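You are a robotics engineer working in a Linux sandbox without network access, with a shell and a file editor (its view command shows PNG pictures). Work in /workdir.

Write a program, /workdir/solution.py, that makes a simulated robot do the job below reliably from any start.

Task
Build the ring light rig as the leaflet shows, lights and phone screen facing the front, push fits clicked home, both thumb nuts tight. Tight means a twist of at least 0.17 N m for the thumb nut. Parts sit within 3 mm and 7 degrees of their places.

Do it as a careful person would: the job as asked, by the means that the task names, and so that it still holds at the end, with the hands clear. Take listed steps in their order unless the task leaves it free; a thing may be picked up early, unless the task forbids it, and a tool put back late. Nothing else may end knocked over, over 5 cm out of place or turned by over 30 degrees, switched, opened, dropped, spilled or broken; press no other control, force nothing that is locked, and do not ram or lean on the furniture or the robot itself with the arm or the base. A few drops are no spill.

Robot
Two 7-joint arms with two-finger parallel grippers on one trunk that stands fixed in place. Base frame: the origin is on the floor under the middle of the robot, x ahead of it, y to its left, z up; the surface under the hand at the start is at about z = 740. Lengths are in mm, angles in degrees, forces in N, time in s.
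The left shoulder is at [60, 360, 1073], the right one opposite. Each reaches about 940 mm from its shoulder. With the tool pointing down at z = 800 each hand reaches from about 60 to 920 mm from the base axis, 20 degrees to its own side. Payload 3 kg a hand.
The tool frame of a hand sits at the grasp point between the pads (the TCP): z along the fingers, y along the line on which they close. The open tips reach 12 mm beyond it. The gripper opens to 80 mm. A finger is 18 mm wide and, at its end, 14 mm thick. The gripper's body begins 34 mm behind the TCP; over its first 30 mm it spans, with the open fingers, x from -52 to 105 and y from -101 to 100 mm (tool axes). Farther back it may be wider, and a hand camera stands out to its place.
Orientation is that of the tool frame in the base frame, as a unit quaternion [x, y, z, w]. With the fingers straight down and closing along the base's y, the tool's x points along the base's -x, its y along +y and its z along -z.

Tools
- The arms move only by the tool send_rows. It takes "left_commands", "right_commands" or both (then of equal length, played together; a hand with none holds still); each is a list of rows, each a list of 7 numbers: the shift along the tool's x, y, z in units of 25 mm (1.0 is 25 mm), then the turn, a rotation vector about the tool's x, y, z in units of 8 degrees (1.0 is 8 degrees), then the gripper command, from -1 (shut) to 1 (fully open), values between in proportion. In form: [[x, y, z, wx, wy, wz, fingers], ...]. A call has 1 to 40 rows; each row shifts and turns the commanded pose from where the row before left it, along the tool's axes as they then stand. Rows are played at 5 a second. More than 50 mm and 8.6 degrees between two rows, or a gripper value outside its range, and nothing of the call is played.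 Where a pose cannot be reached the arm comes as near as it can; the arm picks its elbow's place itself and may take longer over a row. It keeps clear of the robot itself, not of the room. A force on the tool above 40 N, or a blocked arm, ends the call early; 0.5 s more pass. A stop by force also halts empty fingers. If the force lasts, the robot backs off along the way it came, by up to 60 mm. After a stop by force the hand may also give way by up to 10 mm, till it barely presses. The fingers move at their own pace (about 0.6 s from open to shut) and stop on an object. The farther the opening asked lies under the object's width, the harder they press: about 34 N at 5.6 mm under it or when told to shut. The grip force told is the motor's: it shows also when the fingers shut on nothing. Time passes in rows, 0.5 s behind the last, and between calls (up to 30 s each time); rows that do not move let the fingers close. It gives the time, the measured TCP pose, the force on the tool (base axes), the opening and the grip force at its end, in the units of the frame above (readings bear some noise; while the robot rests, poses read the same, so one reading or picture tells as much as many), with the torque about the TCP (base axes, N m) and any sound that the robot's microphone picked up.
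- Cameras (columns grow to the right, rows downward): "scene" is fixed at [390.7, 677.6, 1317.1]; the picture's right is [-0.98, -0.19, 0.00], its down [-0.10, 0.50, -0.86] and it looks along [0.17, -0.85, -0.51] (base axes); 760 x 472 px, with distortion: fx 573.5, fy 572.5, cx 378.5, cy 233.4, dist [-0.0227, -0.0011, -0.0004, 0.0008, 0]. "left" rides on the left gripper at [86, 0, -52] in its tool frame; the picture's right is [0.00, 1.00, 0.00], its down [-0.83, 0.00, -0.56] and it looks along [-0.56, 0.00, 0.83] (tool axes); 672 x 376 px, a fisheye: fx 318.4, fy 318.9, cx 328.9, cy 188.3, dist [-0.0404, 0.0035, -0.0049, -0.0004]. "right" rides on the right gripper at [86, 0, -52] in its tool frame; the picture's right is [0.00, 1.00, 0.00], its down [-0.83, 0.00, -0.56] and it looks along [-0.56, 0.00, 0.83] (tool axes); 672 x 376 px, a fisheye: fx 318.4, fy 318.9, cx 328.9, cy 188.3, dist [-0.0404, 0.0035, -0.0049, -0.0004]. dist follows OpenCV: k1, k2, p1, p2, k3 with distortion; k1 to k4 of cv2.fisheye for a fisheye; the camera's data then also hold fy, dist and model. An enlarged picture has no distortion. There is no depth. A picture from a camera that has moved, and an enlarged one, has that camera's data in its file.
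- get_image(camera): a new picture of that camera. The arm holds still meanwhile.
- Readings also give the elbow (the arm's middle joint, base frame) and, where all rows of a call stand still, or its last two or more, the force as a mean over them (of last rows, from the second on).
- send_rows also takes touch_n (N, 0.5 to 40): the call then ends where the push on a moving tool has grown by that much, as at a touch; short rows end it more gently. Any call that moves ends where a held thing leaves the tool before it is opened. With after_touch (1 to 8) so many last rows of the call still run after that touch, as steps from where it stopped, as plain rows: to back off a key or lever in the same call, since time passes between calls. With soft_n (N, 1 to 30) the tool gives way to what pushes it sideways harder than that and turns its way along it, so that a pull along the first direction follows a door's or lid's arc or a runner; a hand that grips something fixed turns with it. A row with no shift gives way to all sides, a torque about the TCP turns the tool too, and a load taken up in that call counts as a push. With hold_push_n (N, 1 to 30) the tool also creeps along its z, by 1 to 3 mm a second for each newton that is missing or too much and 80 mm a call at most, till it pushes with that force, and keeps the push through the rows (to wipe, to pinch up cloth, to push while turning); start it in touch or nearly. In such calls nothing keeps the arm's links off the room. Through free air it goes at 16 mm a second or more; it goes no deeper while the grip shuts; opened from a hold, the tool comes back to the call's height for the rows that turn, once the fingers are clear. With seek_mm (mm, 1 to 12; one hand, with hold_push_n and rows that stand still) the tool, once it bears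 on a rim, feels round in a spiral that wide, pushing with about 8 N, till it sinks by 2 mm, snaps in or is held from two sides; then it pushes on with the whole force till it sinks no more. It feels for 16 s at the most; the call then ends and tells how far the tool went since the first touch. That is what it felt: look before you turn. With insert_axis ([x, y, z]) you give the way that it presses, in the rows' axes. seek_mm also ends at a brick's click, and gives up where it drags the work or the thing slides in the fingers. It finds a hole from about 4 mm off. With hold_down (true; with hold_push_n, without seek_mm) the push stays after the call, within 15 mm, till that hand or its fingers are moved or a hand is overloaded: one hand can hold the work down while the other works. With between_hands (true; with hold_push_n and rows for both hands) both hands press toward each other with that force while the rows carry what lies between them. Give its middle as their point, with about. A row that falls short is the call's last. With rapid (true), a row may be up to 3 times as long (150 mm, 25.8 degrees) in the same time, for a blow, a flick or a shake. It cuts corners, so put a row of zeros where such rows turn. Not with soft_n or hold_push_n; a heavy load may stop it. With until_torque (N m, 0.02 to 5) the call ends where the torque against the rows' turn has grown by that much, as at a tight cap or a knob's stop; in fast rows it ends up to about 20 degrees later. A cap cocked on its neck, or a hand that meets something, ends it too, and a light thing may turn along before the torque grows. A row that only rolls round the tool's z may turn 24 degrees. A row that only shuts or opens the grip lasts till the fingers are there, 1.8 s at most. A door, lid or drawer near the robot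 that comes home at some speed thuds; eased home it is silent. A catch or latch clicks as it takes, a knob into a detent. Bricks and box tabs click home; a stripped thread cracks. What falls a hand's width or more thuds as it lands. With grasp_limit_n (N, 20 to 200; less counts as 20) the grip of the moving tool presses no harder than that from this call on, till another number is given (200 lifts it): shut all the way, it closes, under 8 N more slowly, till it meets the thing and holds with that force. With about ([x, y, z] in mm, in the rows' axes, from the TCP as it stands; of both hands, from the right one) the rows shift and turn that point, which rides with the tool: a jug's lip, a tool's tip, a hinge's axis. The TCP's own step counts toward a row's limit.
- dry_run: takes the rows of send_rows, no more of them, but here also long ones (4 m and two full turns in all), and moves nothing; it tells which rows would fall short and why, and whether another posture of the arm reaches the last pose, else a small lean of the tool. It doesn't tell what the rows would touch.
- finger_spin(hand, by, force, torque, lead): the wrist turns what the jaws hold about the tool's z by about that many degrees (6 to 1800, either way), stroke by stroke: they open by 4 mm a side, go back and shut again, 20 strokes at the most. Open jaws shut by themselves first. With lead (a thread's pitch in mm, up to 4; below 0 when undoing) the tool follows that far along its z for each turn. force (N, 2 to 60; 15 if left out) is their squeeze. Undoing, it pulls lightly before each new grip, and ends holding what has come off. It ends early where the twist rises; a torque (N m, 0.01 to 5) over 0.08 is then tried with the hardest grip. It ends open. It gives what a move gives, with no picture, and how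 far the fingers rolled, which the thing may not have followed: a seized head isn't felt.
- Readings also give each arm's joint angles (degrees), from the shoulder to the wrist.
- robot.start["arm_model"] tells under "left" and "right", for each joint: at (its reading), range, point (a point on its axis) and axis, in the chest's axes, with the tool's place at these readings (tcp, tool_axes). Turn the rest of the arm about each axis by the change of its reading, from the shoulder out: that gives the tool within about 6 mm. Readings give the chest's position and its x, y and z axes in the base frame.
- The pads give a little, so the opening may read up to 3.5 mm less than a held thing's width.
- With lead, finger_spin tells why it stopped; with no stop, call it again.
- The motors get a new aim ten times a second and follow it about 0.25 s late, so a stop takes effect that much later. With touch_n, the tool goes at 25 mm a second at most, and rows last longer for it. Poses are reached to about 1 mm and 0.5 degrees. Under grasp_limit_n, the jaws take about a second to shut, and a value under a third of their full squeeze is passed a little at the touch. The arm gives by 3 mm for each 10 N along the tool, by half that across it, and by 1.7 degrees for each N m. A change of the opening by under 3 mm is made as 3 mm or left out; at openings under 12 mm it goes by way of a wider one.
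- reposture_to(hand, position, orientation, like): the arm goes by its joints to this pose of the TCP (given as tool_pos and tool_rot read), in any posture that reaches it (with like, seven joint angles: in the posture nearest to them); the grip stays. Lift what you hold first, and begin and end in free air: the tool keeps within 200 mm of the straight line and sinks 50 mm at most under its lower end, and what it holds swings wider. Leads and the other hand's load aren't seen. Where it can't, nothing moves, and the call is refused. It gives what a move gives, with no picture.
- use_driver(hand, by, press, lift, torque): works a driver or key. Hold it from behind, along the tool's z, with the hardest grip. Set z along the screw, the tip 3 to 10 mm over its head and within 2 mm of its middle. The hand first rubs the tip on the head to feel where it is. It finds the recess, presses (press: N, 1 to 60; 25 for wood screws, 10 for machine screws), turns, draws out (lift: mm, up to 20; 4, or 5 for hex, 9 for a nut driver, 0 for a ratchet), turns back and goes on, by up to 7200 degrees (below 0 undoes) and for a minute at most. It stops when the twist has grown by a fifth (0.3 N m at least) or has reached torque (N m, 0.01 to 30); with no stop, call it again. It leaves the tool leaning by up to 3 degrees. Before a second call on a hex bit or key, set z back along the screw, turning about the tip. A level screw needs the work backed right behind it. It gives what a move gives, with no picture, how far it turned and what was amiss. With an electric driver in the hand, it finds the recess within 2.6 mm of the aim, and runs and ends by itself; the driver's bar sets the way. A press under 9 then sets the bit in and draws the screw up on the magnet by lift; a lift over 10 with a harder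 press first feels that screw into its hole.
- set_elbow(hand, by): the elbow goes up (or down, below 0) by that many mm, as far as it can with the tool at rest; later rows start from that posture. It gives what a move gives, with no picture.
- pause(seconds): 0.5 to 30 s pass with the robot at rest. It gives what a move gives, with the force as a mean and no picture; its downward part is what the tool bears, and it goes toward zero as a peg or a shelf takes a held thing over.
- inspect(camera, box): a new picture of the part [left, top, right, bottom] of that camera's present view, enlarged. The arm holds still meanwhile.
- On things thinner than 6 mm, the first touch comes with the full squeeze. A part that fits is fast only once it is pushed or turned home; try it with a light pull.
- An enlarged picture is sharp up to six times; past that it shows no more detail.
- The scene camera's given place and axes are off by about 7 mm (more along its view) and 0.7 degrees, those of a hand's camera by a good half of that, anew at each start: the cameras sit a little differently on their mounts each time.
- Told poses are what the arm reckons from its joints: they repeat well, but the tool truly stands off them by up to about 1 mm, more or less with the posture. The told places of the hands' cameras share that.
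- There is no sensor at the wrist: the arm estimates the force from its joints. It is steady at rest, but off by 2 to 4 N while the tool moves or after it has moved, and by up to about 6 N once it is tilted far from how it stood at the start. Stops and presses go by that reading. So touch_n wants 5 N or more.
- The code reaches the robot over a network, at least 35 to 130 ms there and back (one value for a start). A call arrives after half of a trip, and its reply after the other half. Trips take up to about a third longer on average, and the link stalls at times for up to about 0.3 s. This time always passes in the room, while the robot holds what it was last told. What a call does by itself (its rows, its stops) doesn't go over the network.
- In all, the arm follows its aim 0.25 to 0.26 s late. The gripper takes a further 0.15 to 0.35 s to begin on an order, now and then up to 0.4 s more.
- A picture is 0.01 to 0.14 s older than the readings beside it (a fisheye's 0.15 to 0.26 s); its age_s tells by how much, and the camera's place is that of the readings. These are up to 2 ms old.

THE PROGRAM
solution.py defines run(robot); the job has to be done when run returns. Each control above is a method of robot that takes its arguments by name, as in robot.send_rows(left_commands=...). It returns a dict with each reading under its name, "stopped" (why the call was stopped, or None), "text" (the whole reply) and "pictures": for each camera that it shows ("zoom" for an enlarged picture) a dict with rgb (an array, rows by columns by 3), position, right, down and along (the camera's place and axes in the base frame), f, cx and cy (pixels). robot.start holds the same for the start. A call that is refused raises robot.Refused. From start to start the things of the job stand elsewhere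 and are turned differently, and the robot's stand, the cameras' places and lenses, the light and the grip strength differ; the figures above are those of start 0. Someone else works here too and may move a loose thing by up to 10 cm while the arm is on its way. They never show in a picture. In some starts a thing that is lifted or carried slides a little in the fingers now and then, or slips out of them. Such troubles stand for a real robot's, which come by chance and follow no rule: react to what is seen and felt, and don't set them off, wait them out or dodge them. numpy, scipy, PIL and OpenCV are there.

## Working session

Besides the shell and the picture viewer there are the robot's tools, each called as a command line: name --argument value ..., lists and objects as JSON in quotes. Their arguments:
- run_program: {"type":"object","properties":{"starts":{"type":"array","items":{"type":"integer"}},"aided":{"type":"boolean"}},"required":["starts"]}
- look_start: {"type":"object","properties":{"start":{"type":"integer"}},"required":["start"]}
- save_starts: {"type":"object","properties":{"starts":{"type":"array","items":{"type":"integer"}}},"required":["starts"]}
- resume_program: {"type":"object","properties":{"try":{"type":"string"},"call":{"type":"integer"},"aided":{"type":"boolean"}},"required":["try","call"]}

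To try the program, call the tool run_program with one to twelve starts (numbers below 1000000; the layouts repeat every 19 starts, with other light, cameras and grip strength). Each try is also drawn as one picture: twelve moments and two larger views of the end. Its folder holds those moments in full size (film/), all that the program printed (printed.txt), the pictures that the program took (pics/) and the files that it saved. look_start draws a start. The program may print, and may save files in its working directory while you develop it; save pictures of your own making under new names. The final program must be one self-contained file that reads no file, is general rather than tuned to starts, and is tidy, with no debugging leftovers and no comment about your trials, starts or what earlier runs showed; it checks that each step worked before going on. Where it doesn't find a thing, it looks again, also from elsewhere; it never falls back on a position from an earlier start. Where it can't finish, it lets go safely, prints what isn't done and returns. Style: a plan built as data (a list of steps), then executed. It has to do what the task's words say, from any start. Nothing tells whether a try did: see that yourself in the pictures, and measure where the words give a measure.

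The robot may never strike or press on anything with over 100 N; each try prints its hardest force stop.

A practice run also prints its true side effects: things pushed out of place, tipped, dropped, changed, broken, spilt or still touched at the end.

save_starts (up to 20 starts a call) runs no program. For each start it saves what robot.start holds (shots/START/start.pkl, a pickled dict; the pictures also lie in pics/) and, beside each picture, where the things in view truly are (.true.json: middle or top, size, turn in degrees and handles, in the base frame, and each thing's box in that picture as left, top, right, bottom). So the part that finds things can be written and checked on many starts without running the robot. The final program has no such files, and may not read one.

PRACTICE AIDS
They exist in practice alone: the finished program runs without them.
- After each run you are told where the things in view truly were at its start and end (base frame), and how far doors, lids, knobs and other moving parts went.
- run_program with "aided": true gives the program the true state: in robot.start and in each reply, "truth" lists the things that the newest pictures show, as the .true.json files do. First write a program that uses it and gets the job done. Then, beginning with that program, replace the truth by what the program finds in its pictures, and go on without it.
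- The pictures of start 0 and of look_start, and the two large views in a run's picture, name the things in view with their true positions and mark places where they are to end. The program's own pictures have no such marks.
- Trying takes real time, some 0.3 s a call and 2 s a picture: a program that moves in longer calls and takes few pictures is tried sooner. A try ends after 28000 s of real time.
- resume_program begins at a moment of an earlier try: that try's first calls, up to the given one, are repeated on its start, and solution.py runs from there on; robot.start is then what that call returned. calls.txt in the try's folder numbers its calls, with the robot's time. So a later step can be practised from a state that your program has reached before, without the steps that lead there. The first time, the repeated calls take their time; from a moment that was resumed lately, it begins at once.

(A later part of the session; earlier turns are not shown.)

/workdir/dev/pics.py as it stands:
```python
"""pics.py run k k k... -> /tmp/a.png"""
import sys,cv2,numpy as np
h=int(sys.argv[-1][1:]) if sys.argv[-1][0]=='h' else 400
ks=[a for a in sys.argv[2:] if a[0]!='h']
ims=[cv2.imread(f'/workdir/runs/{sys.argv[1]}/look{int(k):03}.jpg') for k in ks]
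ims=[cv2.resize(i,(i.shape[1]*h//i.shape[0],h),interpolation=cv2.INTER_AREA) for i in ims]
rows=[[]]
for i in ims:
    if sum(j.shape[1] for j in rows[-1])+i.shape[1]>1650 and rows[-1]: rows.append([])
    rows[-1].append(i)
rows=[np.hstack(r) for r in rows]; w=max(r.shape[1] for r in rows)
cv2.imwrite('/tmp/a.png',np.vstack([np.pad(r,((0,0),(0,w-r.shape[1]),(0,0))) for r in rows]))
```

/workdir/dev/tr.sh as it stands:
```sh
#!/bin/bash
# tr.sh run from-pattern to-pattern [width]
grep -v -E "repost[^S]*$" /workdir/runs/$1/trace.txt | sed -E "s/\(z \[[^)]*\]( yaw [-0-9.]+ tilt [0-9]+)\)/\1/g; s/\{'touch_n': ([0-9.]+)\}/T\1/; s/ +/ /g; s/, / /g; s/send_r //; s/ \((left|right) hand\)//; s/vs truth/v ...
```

```bash
cd /workdir && dev/tr.sh 022_start1 'foam windshield off' '' 200 | grep -v 'survey\|leaflet' | sed -E 's/ M\[[^]]*\]//' | grep -vE '^\[[0-9]+\] [lr] 1 (T8.0 )?->' | head -70
```

```text
[423] foam windshield off [ 1.3 -5.1 55.7 0.1 0.5 0. ]
[424] l 4 T8.0 -> [768.0 -104.2 959.2] F[-1.7 1.2 0.5] w35.0/2
[429] #39 fit [0.65 0.45] [0.67 0.66]: foam windshield [ 771.6 -103.1 968.6] vs [-0.4 -0.1 0.6] yaw -165.0 tilt 0; microphone [ 771.2 -102.8 904.2] vs [0.2 0.2 0.2] yaw 136.0 tilt 0
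[429] foam windshield off [ 0.1 -0.5 31.9 -0.1 0.3 -0. ]
[432] l 16 T8.0 -> [767.5 -104.2 932.2] F[-1.7 1.8 0.2] w35.0/2
[437] #40 fit [0.64 0.44] [0.66 0.65]: foam windshield [ 771. -103.2 942. ] vs [ 0. -0.2 1. ] yaw -165.0 tilt 0; microphone [ 770.8 -101.9 904. ] vs [-0.2 1.1 -0. ] yaw 136.0 tilt 0
[437] lowered [-1.3 0. 5.6 0.5 -0.3 -0. ]
[439] l 6 -> [712.0 -119.3 947.9] F[-1.1 2.2 0.9] w51.2/0
[442] #41 fit [0.57 0.41] [0.65 0.66]: foam windshield [ 771.2 -102.8 937.9] vs [0.2 0.2 0.9] yaw -165.0 tilt 0; microphone [ 770.9 -100.8 901.1] vs [-0.1 2.2 -2.9] yaw 136.0 tilt 0
[442] foam windshield sits [-2.3 0.4 4.2 0.2 -1. -0. ]
[449] r 4 T8.0 -> [771.4 -101.9 984.8] F[-0.9 1.0 -0.9] w0.0/28
[450] r 20 T8.0 -> [771.4 -100.5 966.2] F[1.2 2.1 1.1] w0.0/28 HEARD snap STOP row 18: touch
[451] r 7 -> [771.8 -103.1 1014.2] F[-1.1 -0.3 -1.7] w0.0/28
[455] #42 fit [0.63 0.41] [0.64 0.67]: foam windshield [ 772.4 -103.3 936.2] vs [ 1.4 -0.3 0.2] yaw -165.0 tilt 0; microphone [ 772.4 -103.3 903.2] vs [ 1.4 -0.3 -0.8] yaw 136.0 tilt 0
[455] foam windshield sits [-0. -0.1 0.5 -0. 0. 0. ]
[455] ===== step 10 ring light (cpu 13)
[455] route right 5.1 grasp [ -2. -6. 172.] [ 0.3 1. -0. ] w26
[460] #43 locate: ring light [ 742.3 -601.3 752. ] vs [1.3 0.7 0. ] yaw -90.0 tilt 90
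[461] r 4 T8.0 -> [821.0 -599.1 757.4] F[-0.6 0.0 -0.4] w41.6/0
[463] r 5 -> [821.1 -599.4 797.5] F[-0.3 -3.2 -2.1] w25.7/36
[473] #44 fit [0.67 0.41] [0.7 0.48]: ring light [ 742. -223.8 1006.5] vs [1. 1.2 0.5] yaw -104.0 tilt 2; column [ 740.6 -223.9 822.1] vs [ 0.6 -0.9 0.1] yaw -105.0 tilt 0
[473] ring light off [-4.2 1. 51.9 0.6 0.6 0.6]
[474] r 3 T8.0 -> [736.0 -224.2 1061.8] F[-0.9 -3.6 -2.5] w25.7/36
[479] #45 fit [0.66 0.42] [0.69 0.49]: ring light [ 740.5 -226.7 982.9] vs [0.5 1.3 0.9] yaw -105.0 tilt 1; column [ 740.5 -223.9 822.1] vs [ 0.5 -0.9 0.1] yaw -105.0 tilt 0
[479] ring light off [ 1.3 -0.5 28.4 -0.3 -0.1 0.1]
[485] #46 fit [0.67 0.41] [0.69 0.47]: ring light [ 740.7 -225.8 979. ] vs [0.7 1.2 1. ] yaw -105.0 tilt 1; column [ 740.5 -223.8 822.4] vs [ 0.5 -0.8 0.4] yaw -105.0 tilt 0
[485] ring light off [ 0. -0.6 24.1 -0.1 -0.4 -0.5]
[488] r 27 T8.0 -> [736.1 -223.6 1053.1] F[0.1 -2.1 -1.0] w25.7/36 STOP row 7: touch
[488] lowered [-1.5 -0.2 19.1 -0. 0.2 0. ]
[489] r 24 T16 -> [735.3 -223.5 1034.9] F[-3.5 -0.7 10.0] w25.7/36
[489] lowered [-1.1 -0.2 0.9 0.2 0.2 0. ]
[490] r 31 T23 -> [735.5 -221.4 1034.0] F[-1.7 -0.4 1.8] w25.7/36 HEARD snap STOP row 14: touch
[490] lowered [-2.1 1.2 0.1 0.8 -0.1 0.1]
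[490] pushed [-2.1 1.2 0.1 0.8 -0.1 0.1]
[492] r 6 -> [684.0 -194.4 1033.9] F[-0.3 -3.7 -0.7] w37.6/0
[495] #47 fit [0.71 0.45] [0.75 0.52]: ring light [ 740.5 -222.1 955. ] vs [0.5 0.9 0. ] yaw -105.0 tilt 0; column [ 740.6 -224.1 822.2] vs [ 0.6 -1.1 0.2] yaw -105.0 tilt 0
[495] ring light sits [-2.4 -1.1 0.3 0.3 -1.2 0.1]
[495] ===== step 11 phone cradle (cpu 28)
[495] route right 4.3 grasp [ 0. -6. 8.] [ 0. 1. -0.3] w28
[500] #48 locate: phone cradle [ 514.6 -550. 752.8] vs [-0.4 -0. -0.2] yaw -62.0 tilt 98
[501] r 4 T8.0 -> [530.4 -541.8 760.9] F[1.0 -1.1 0.8] w43.6/0
[503] r 5 -> [530.7 -540.9 800.9] F[1.0 -1.4 -0.5] w28.1/36
[511] #49 fit [0.65 0.5 ] [0.66 0.5 ]: phone cradle [ 690. -210.3 937.2] vs [-0. -0.3 1.2] yaw 75.0 tilt 1; cross bar [ 717. -217.3 866.6] vs [-0. -0.3 0.6] yaw -105.0 tilt 0
[511] phone cradle off [ 0.3 0.7 47.2 0.7 -0.5 -0. ]
[512] r 3 T8.0 -> [684.2 -208.6 895.1] F[-0.8 -2.6 0.8] w28.1/37
[517] #50 fit [0.64 0.48] [0.65 0.5 ]: phone cradle [ 689.3 -210.3 914.6] vs [ 0.3 -0.3 1.6] yaw 75.0 tilt 1; cross bar [ 716.8 -217.5 866.2] vs [-0.2 -0.5 0.2] yaw -105.0 tilt 0
[517] phone cradle off [-0. -0.2 24.9 0.4 0.2 -0.1]
[520] r 24 T8.0 -> [684.4 -208.3 873.3] F[-0.5 -2.4 1.8] w28.1/36 STOP row 16: touch
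[520] lowered [-0.4 -0.1 3.1 0.1 -0.3 -0.2]
[521] r 25 T16 -> [684.6 -208.3 871.8] F[0.0 -2.7 1.9] w28.1/36 HEARD pop STOP row 11: touch
[521] lowered [-0.5 0.1 1.6 0.1 -0.1 -0.3]
[522] r 32 T23 -> [683.7 -208.2 865.9] F[-1.5 -2.4 4.0] w28.1/36 STOP row 18: touch
[522] lowered [-0.4 -0.7 -4.2 0.7 0.2 -0. ]
[523] r 39 T31 -> [683.9 -208.0 862.8] F[-1.5 -3.1 5.6] w28.1/36 HEARD snap STOP row 17: touch
[523] pushed [-0.6 -0.6 -7.3 0.2 -0. -0. ]
[525] r 5 -> [629.8 -193.3 877.5] F[0.5 -2.5 -1.1] w39.9/0
[528] #51 fit [0.63 0.43] [0.63 0.46]: phone cradle [ 690.5 -209.9 890.1] vs [0.5 0.1 1.1] yaw 75.0 tilt 0; cross bar [ 717.8 -217.4 866.1] vs [ 0.8 -0.4 0.1] yaw -105.0 tilt 0
[528] phone cradle sits [-0.2 -0.1 0.4 0.5 -0. -0.3]
[528] ===== step 12 phone (cpu 39)
[528] route right 0.7 grasp [ 0. 0. 120.] [ 0. 0.3 -1. ] w70
[533] #52 locate: phone [ 676.8 -447.9 823. ] vs [0.8 0.1 0. ] yaw -61.0 tilt 0
[534] r 4 T8.0 -> [676.7 -448.0 872.1] F[0.7 0.3 0.2] w79.9/0
[536] r 4 -> [676.9 -447.5 911.6] F[1.0 -0.6 -2.7] w70.0/36
[543] #53 fit [0.54 0.41] [0.56 0.52]: phone [ 690.6 -209.7 1018.5] vs [-0.4 0.3 0.5] yaw -105.0 tilt 0; phone cradle [ 690.4 -209.6 889.7] vs [0.4 0.4 0.7] yaw 75.0 tilt 0
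[543] phone off [-0.1 0.6 57.8 -0.7 0. -1.8]
[544] r 4 T8.0 -> [689.1 -210.0 1041.1] F[0.4 -1.0 -0.5] w70.0/35
[551] #54 fit [0.57 0.42] [0.58 0.58]: phone [ 689.3 -209.8 992.6] vs [0.3 0.2 0.6] yaw -103.0 tilt 1; phone cradle [ 690.2 -209.3 889.8] vs [0.2 0.7 0.8] yaw 75.0 tilt 0
[551] phone off [ 0.8 0.4 31.8 0. -0.2 2.2]
[557] #55 fit [0.58 0.43] [0.59 0.59]: phone [ 689.4 -208.9 990.7] vs [0.4 0.1 0.7] yaw -105.0 tilt 1; phone cradle [ 690.1 -209.3 889.7] vs [0.1 0.7 0.7] yaw 75.0 tilt 0
[557] phone off [-0.5 0.5 30. 0.1 0.1 -0. ]
```

View /workdir/runs/022_start1/film.png

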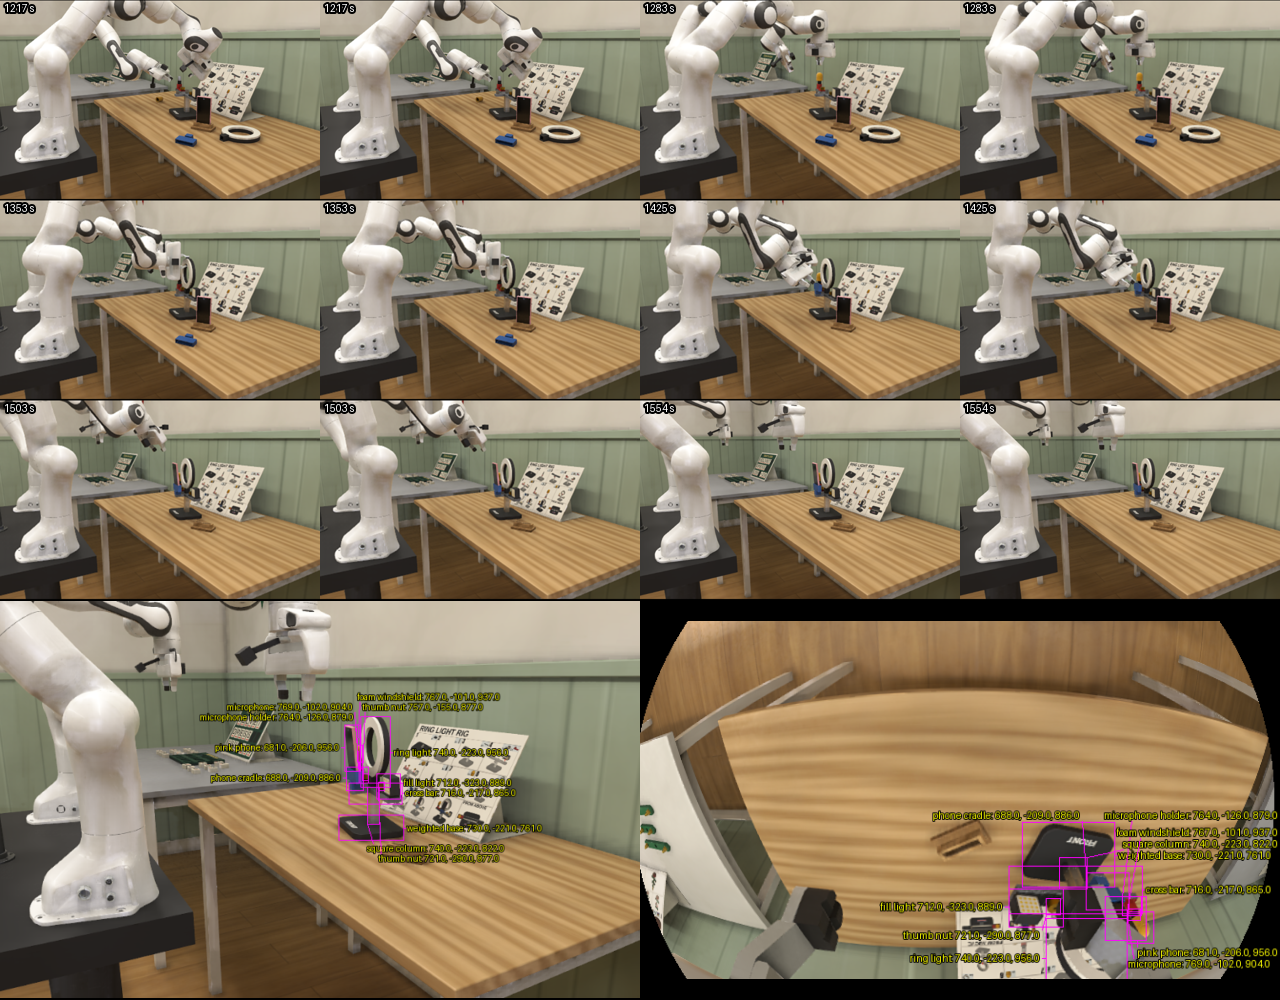

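```bash
cd /workdir && dev/tr.sh 022_start1 '^.557. phone off' '' 220 | grep -v 'survey\|leaflet' | sed -E 's/ M\[[^]]*\]//' | head -12; python3 dev/pics.py 022_start1 55 56 h400; grep -c REFUSED runs/022_start1/trace.txt
```

```text
[557] phone off [-0.5 0.5 30. 0.1 0.1 -0. ]
[558] r 1 T8.0 -> [688.8 -209.0 1038.2] F[0.2 -1.0 -1.8] w70.0/36
[560] r 30 T8.0 -> [687.7 -208.2 1006.5] F[0.1 -2.4 -0.9] w70.0/36 STOP row 26: touch
[560] lowered [-0.7 -1.2 -2.3 0. -0. -0. ]
[560] pushed [-0.7 -1.2 -2.3 0. -0. -0. ]
[561] r 1 -> [687.8 -208.2 1006.5] F[0.7 -2.2 -0.7] w79.9/0
[562] r 5 -> [672.7 -204.6 1063.9] F[2.5 -0.2 -0.9] w79.9/0
[565] #56 fit [0.21 0.27] [0.24 0.42]: phone [ 681. -204.5 979.1] vs [-0. 1.5 23.1] yaw -105.0 tilt 7; phone cradle [ 688.3 -207.6 889.1] vs [0.3 1.4 3.1] yaw 75.0 tilt 4
[565] phone sits [ 0.3 -3.8 19.3 1.1 -1.4 -1.1]
[565] PRINT phone: the phone is not on the phone cradle
[582] route left 1.2 grasp [ 0. 0. 120.] [ 0. 0.5 -0.9] w70
[584] l 1 -> [824.3 361.0 932.3] F[-0.6 -2.0 0.9] w79.9/0
1
```

View /tmp/a.png

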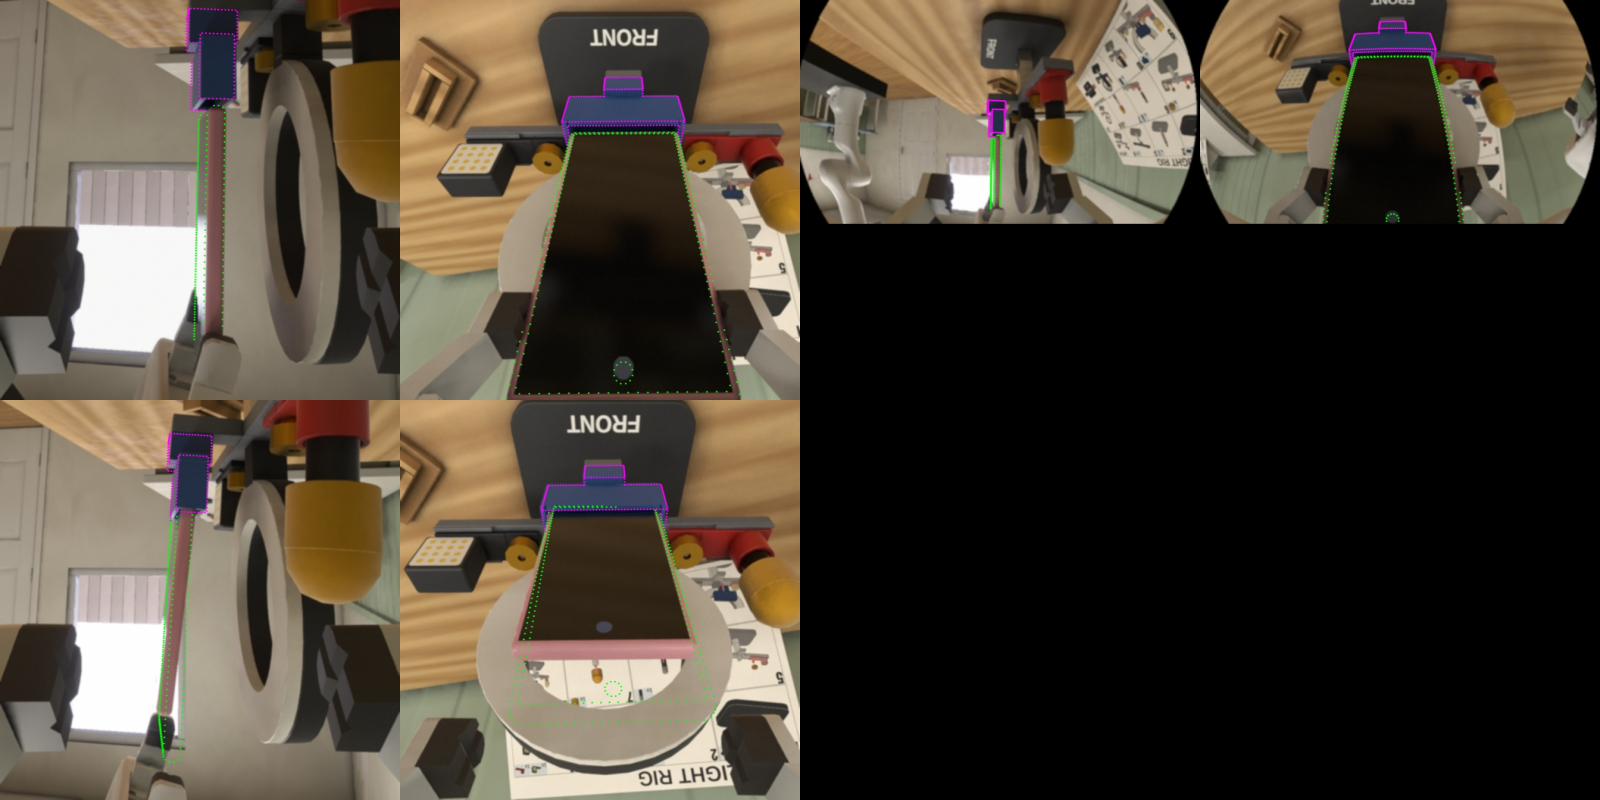

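```bash
cd /workdir && cat src/35_finding.py; grep REFUSED runs/022_start1/trace.txt | cut -c1-500
```

```text
# ---------------------------------------------------------------------------------------------
# Finding things by their colours
# ---------------------------------------------------------------------------------------------

# Ranges of brightness, red over green and green over blue, as logarithms of their ratio to the table's.
HUES = {
    "wood": ((-0.62, 0.35), (-0.08, 0.12), (-0.11, 0.15)),
    "black": ((-9, -0.62), (-0.33, 0.08), (-0.48, 0.05)),
    "grey": ((-0.62, 0.25), (-0.32, -0.08), (-0.48, -0.14)),
    "white": ((0.25, 9), (-0.32, -0.08), (-0.48, -0.14)),
    "red": ((-9, 9), (0.33, 9), (-0.6, 0.25)),
    "blue": ((-9, 9), (-9, -0.3), (-9, -0.52)),
    "yellow": ((-9, 9), (-0.25, 0.3), (0.26, 9)),
    "pink": ((-0.6, 9), (-0.03, 0.3), (-0.5, -0.14)),
}
LABELS = ["hidden", "other", *HUES]

# How much a pixel of each hue speaks for a surface of some colour. Hues that are not named speak against it.
EVIDENCE = {
    "black": {"black": 1, "grey": 0.1},
    "grey": {"grey": 1, "black": 0.2, "white": 0},
    "steel": {"grey": 1, "white": 1, "wood": 0, "black": -0.3, "other": 0.2},
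    "white": {"white": 1, "grey": 0.2},
    "paper": {"white": 1, "grey": 0.2, "black": 0, "other": 0},
    "print": {"white": 2, "grey": 1.5, "black": 0.3, "other": 0.5, "wood": 0},
    "red": {"red": 1, "pink": 0.3},
    "blue": {"blue": 1, "grey": 0, "black": 0},
    "yellow": {"yellow": 1, "other": 0},
    "pink": {"pink": 1, "other": 0, "red": 0, "white": 0},
    "wood": {"wood": 0, "other": 0},
}
VOTES = {colour: np.array([{"hidden": 0, "other": -0.3, **votes}.get(label, -1) for label in LABELS])
         for colour, votes in EVIDENCE.items()}

TABLE_SIZE = np.array([705, 1300])


def silhouette(view, shapes):
    mask = np.zeros(view.image.shape[:2], np.uint8)
    for shape, T in shapes:
        for solid in shape.solids:
            corners = apply(inverse(view.camera) @ T, solid.points)
            points = np.vstack([corners, (corners + np.roll(corners, 1, 0)) / 2])
            points = points[points[:, 2] > 5]
            if len(points):
                cv2.fillConvexPoly(mask, cv2.convexHull(view.pixels(points).round().astype(np.int32)), 1)
    return mask


def table_colour(view):
    """The logarithm of the colour that most of the table has in a picture from above."""
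    spots = np.mgrid[520:900:10, -700:300:10, TABLE:TABLE + 1].reshape(3, -1).T
    spots = spots[view.covers(view.project(spots)) & in_sight(spots, view.eye, view.balls, [])]
    logs = np.log(view.lookup(view.image, view.project(spots)) + 8)
    warmth = logs[:, 0] - logs[:, 2]
    return np.median(logs[np.abs(warmth - np.percentile(warmth, 70, method="nearest")) < 0.12], 0)


def hue_map(view):
    """Each pixel's index into LABELS; the robot counts as hidden."""
    logs = np.log(view.image + 8) - view.wood
    features = np.dstack([logs.mean(2), logs[..., 0] - logs[..., 1], logs[..., 1] - logs[..., 2]])
    labels = np.ones(features.shape[:2], np.uint8)
    for index, ranges in enumerate(map(np.array, HUES.values()), 2):
        labels[np.all((features > ranges[:, 0]) & (features < ranges[:, 1]), 2)] = index
    coarse = np.mgrid[2:view.size[1]:4, 2:view.size[0]:4][::-1].transpose(1, 2, 0)
    clear = in_sight(view.on_level(coarse, TABLE).reshape(-1, 3), view.eye, view.balls, []).reshape(coarse.shape[:2])
    return labels * cv2.resize(np.uint8(clear & view.covers(coarse, 0)), view.size, interpolation=cv2.INTER_NEAREST)


def find_table(views):
    """The table's near right and far left corner: where, seen from above, bright wood ends."""
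    grid = np.mgrid[250:1350:5, -1100:800:5, TABLE:TABLE + 1][..., 0].transpose(1, 2, 0)
    total, count = 0, 1e-3
    for view in views:
        pixels = view.project(grid)
        label = view.lookup(view.hues, pixels) * view.covers(pixels)
        bright = np.clip(np.mean(np.log(view.lookup(view.image, pixels) + 8) - view.wood, -1), -0.5, 0.2) + 0.6
        total, count = total + bright * (label == LABELS.index("wood")), count + (label > 0)

    def first_edge(profile, length):
        rise = np.convolve(profile, [1, 1, 0, -1, -1], "valid")
        return 2 + np.argmax(rise[:-length] - rise[length:])

    top, (deep, wide) = total / count, TABLE_SIZE // 5
    column = first_edge(top[60:120].mean(0), wide)
    corner = grid[first_edge(np.percentile(top[:, column:column + wide], 60, axis=1), deep), column, :2]
    return np.array([corner, corner + TABLE_SIZE])


def inside(area, points, margin=0.0):
    return np.all((points[..., :2] > area[0] + margin) & (points[..., :2] < area[1] - margin), -1)


def lying(kind, T, spread=10.0):
    """The guess that a thing lies on a level surface near this pose."""
    tilt = min(10 / kind.shape.radius, 0.5)
    return Guess(kind.shape, T, pose(apply(T, kind.shape.middle)), np.array([spread, spread, 0.1, tilt, tilt, spread]))


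def levelled(T, before, about=(0, 0, 0)):
    """The pose `before`, shifted over the table and turned about the vertical to be most like T."""
    R, (x, y, _), pivot = T[:3, :3] @ before[:3, :3].T, apply(T, about), apply(before, about)
    return shift(x, y, pivot[2]) @ turn(Z, np.degrees(np.arctan2(R[1, 0] - R[0, 1], R[0, 0] + R[1, 1]))) @ pose(-pivot) @ before


class Search:
    """Looks for one kind of thing in some views, leaving out what known shapes cover and grey beyond the table."""

    def __init__(self, kind, views, known, table):
        self.kind, self.shape, self.views, self.known, self.maps = kind, kind.shape, views, known, []
        self.ballot = np.array([VOTES[colour] for colour in self.shape.skin_colour])
        for view in views:
            labels = view.hues * (1 - cv2.dilate(silhouette(view, known), np.ones((5, 5))))
            grey = np.nonzero(labels == LABELS.index("grey"))
            labels[grey] *= inside(table, view.on_level(np.column_stack(grey[::-1]), TABLE), 5)
            self.maps.append(labels)

    def votes(self, poses, samples):
        """For each pose the pixels' votes for the thing standing there, and how many pixels it should show."""
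        if len(poses) * samples > 100000:
            return np.hstack([self.votes(half, samples) for half in np.array_split(poses, 2)])
        shape = self.shape
        some = np.unique(np.linspace(0, len(shape.skin) - 1, samples).astype(int))
        points, normals = apply(poses, shape.skin[some]), shape.skin_normal[some] @ poses[:, :3, :3].transpose(0, 2, 1)
        total = np.zeros((2, len(poses)))
        for view, labels in zip(self.views, self.maps):
            way = view.eye - points
            facing = np.einsum("ijk,ijk->ij", way, normals)
            row, sample = np.nonzero(facing > 0)
            pixels = view.project(points[row, sample])
            label = view.lookup(labels, pixels) * view.covers(pixels, 0)
            far = np.linalg.norm(way[row, sample], axis=1)
            area = facing[row, sample] / far / np.maximum(far, 150) ** 2 * (label > 0)
            total += [np.bincount(row, weight, len(poses)) for weight in (area * self.ballot[some[sample], label], area)]
        return total * (320 * shape.spacing) ** 2 * len(shape.skin) / len(some)

    def overflow(self, T):
        """How many pixels of the thing's colours lie just outside its outline, weighed as its votes are."""
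        total, own = 0.0, self.ballot.max(0) >= 1
        for view, labels in zip(self.views, self.maps):
            far = np.linalg.norm(apply(T, self.shape.middle) - view.eye)
            away = cv2.distanceTransform(1 - silhouette(view, [(self.shape, T)]), cv2.DIST_L2, 3) * far / view.focal[0]
            total += np.sum(own[labels[(away > 4) & (away < 15)]]) * (320 / view.focal[0] * min(far / 150, 1)) ** 2
        return total

    def patches(self, colour, height):
        """Where the patches of a colour would lie if they were at this height."""
        found = []
        for view, labels in zip(self.views, self.maps):
            mask = cv2.morphologyEx((VOTES[colour][labels] >= 1).astype(np.uint8), cv2.MORPH_OPEN, np.ones((3, 3)))
            _, _, stats, middles = cv2.connectedComponentsWithStats(mask)
            found += list(view.on_level(middles[1:][stats[1:, cv2.CC_STAT_AREA] > 12], height))
        found = np.reshape(found, (-1, 3))
        return found[np.unique(np.round(found / 15), axis=0, return_index=True)[1]]

    def leading(self, poses, count):
        """The indices of the poses with the most votes, leaving out those that are much like a better one."""
        kept, corners = [], np.array(list(itertools.product(*zip(self.shape.low, self.shape.high))))
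        alike = max(4, 0.12 * np.median(self.shape.high - self.shape.low))
        for k in np.argsort(-self.votes(poses, 400)[0]):
            twins = apply(poses[k] @ self.kind.symmetry, corners)[:, None]
            if not kept or np.linalg.norm(twins - apply(poses[kept], corners), axis=3).max(2).min() > alike:
                kept.append(k)
                if len(kept) == count:
                    break
        return kept

    def climb(self, poses, frames, moves):
        """Improves each pose's votes by ever smaller moves, which are twists in its frame."""
        sizes = np.geomspace(4 + self.shape.radius / 8, 1, 4)
        steps = np.array([[np.eye(4)] + [from_twist(sign * size * np.array(move)) for move in moves for sign in (1, -1)]
                          for size in sizes])
        local, frames, stage = inverse(frames) @ poses, frames.copy(), np.zeros(len(poses), int)
        for _ in range(20):
            busy = np.flatnonzero(stage < len(sizes))
            if len(busy):
                tried = frames[busy, None] @ steps[stage[busy]]
                best = self.votes((tried @ local[busy, None]).reshape(-1, 4, 4), 500)[0].reshape(len(busy), -1).argmax(1)
                frames[busy] = tried[np.arange(len(busy)), best]
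                stage[busy] += best == 0
        return frames @ local

    def best(self, poses, spread, shake=(0.7, 0.1), least=0.22):
        """Of these resting poses, once fitted, the one that both colours and edges bear out best; or None."""
        found, most = None, 0.0
        for start in poses:
            (T,), (support,), _ = fit([lying(self.kind, start, spread)], self.views, self.known, shake=shake)
            T = levelled(T, start, self.shape.middle)
            (votes,), (shown,) = self.votes(T[None], 3000)
            merit = (votes - 0.5 * self.overflow(T)) * support ** 2
            if DEBUG: print('   ', apply(T, self.shape.middle), T[2,:3], f'{np.degrees(np.arctan2(T[1,0],T[0,0])):.0f} {votes:.0f} {votes/(shown+1e-9):.2f} {support:.2f} {merit:.0f}')  # dev
            if votes > 0.1 * shown and support > least and merit > most:
                found, most = T, merit
        return found

    def at_rest(self, area, floors=(TABLE,), shake=(0.7, 0.1)):
        """The pose of the thing as it lies within the area, on a surface at one of these heights; or None."""
        shape, poses, pivots = self.shape, [], []
        for rest, floor, colour in itertools.product(self.kind.rests, floors, np.unique(shape.skin_colour)):
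            seen = np.maximum(shape.skin_normal @ rest[2, :3] + 0.2, 0)
            if seen[shape.skin_colour == colour].sum() > 0.2 * seen.sum():
                middle = np.average(apply(rest, shape.skin), 0, seen * (shape.skin_colour == colour))
                period = 360 / len(self.kind.symmetry) if abs(rest[2, 2]) > 0.99 else 360
                turned = [turn(Z, yaw) @ shift(*-middle) @ rest for yaw in self.kind.yaws if yaw < period]
                spots = self.patches(colour, floor + middle[2])
                for spot, T in itertools.product(spots[inside(area, spots)], turned):
                    poses.append(pose(spot) @ T)
                    pivots.append(pose(spot))
        if not poses:
            return None
        poses, pivots = np.array(poses), np.array(pivots)
        kept = self.leading(poses, 36)
        poses = self.climb(poses[kept], pivots[kept], np.eye(6)[[0, 1, 5]] * [[1], [1], [min(80 / shape.radius, 2)]])
        poses = poses[inside(area, apply(poses, shape.middle))]
        return self.best(poses[self.leading(poses, 7)], 10, shake) if len(poses) else None


[464 t1316] REFUSED reposture_to it found no way there; nothing moved {'position': [797.03, -454.87, 968.01], 'like': [10.73, 39.36, -10.27, 86.37, -60.21, 60.01, -25.62], 'orientation': [-0.47, 0.75, -0.45, -0.15]} from [[-1.3, 27.4, 14.1, 102.8, 64.2, 59.0, -58.0], [-7.2, 62.6, -13.6, 56.0, -3.0, 58.7, 78.2]]
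```

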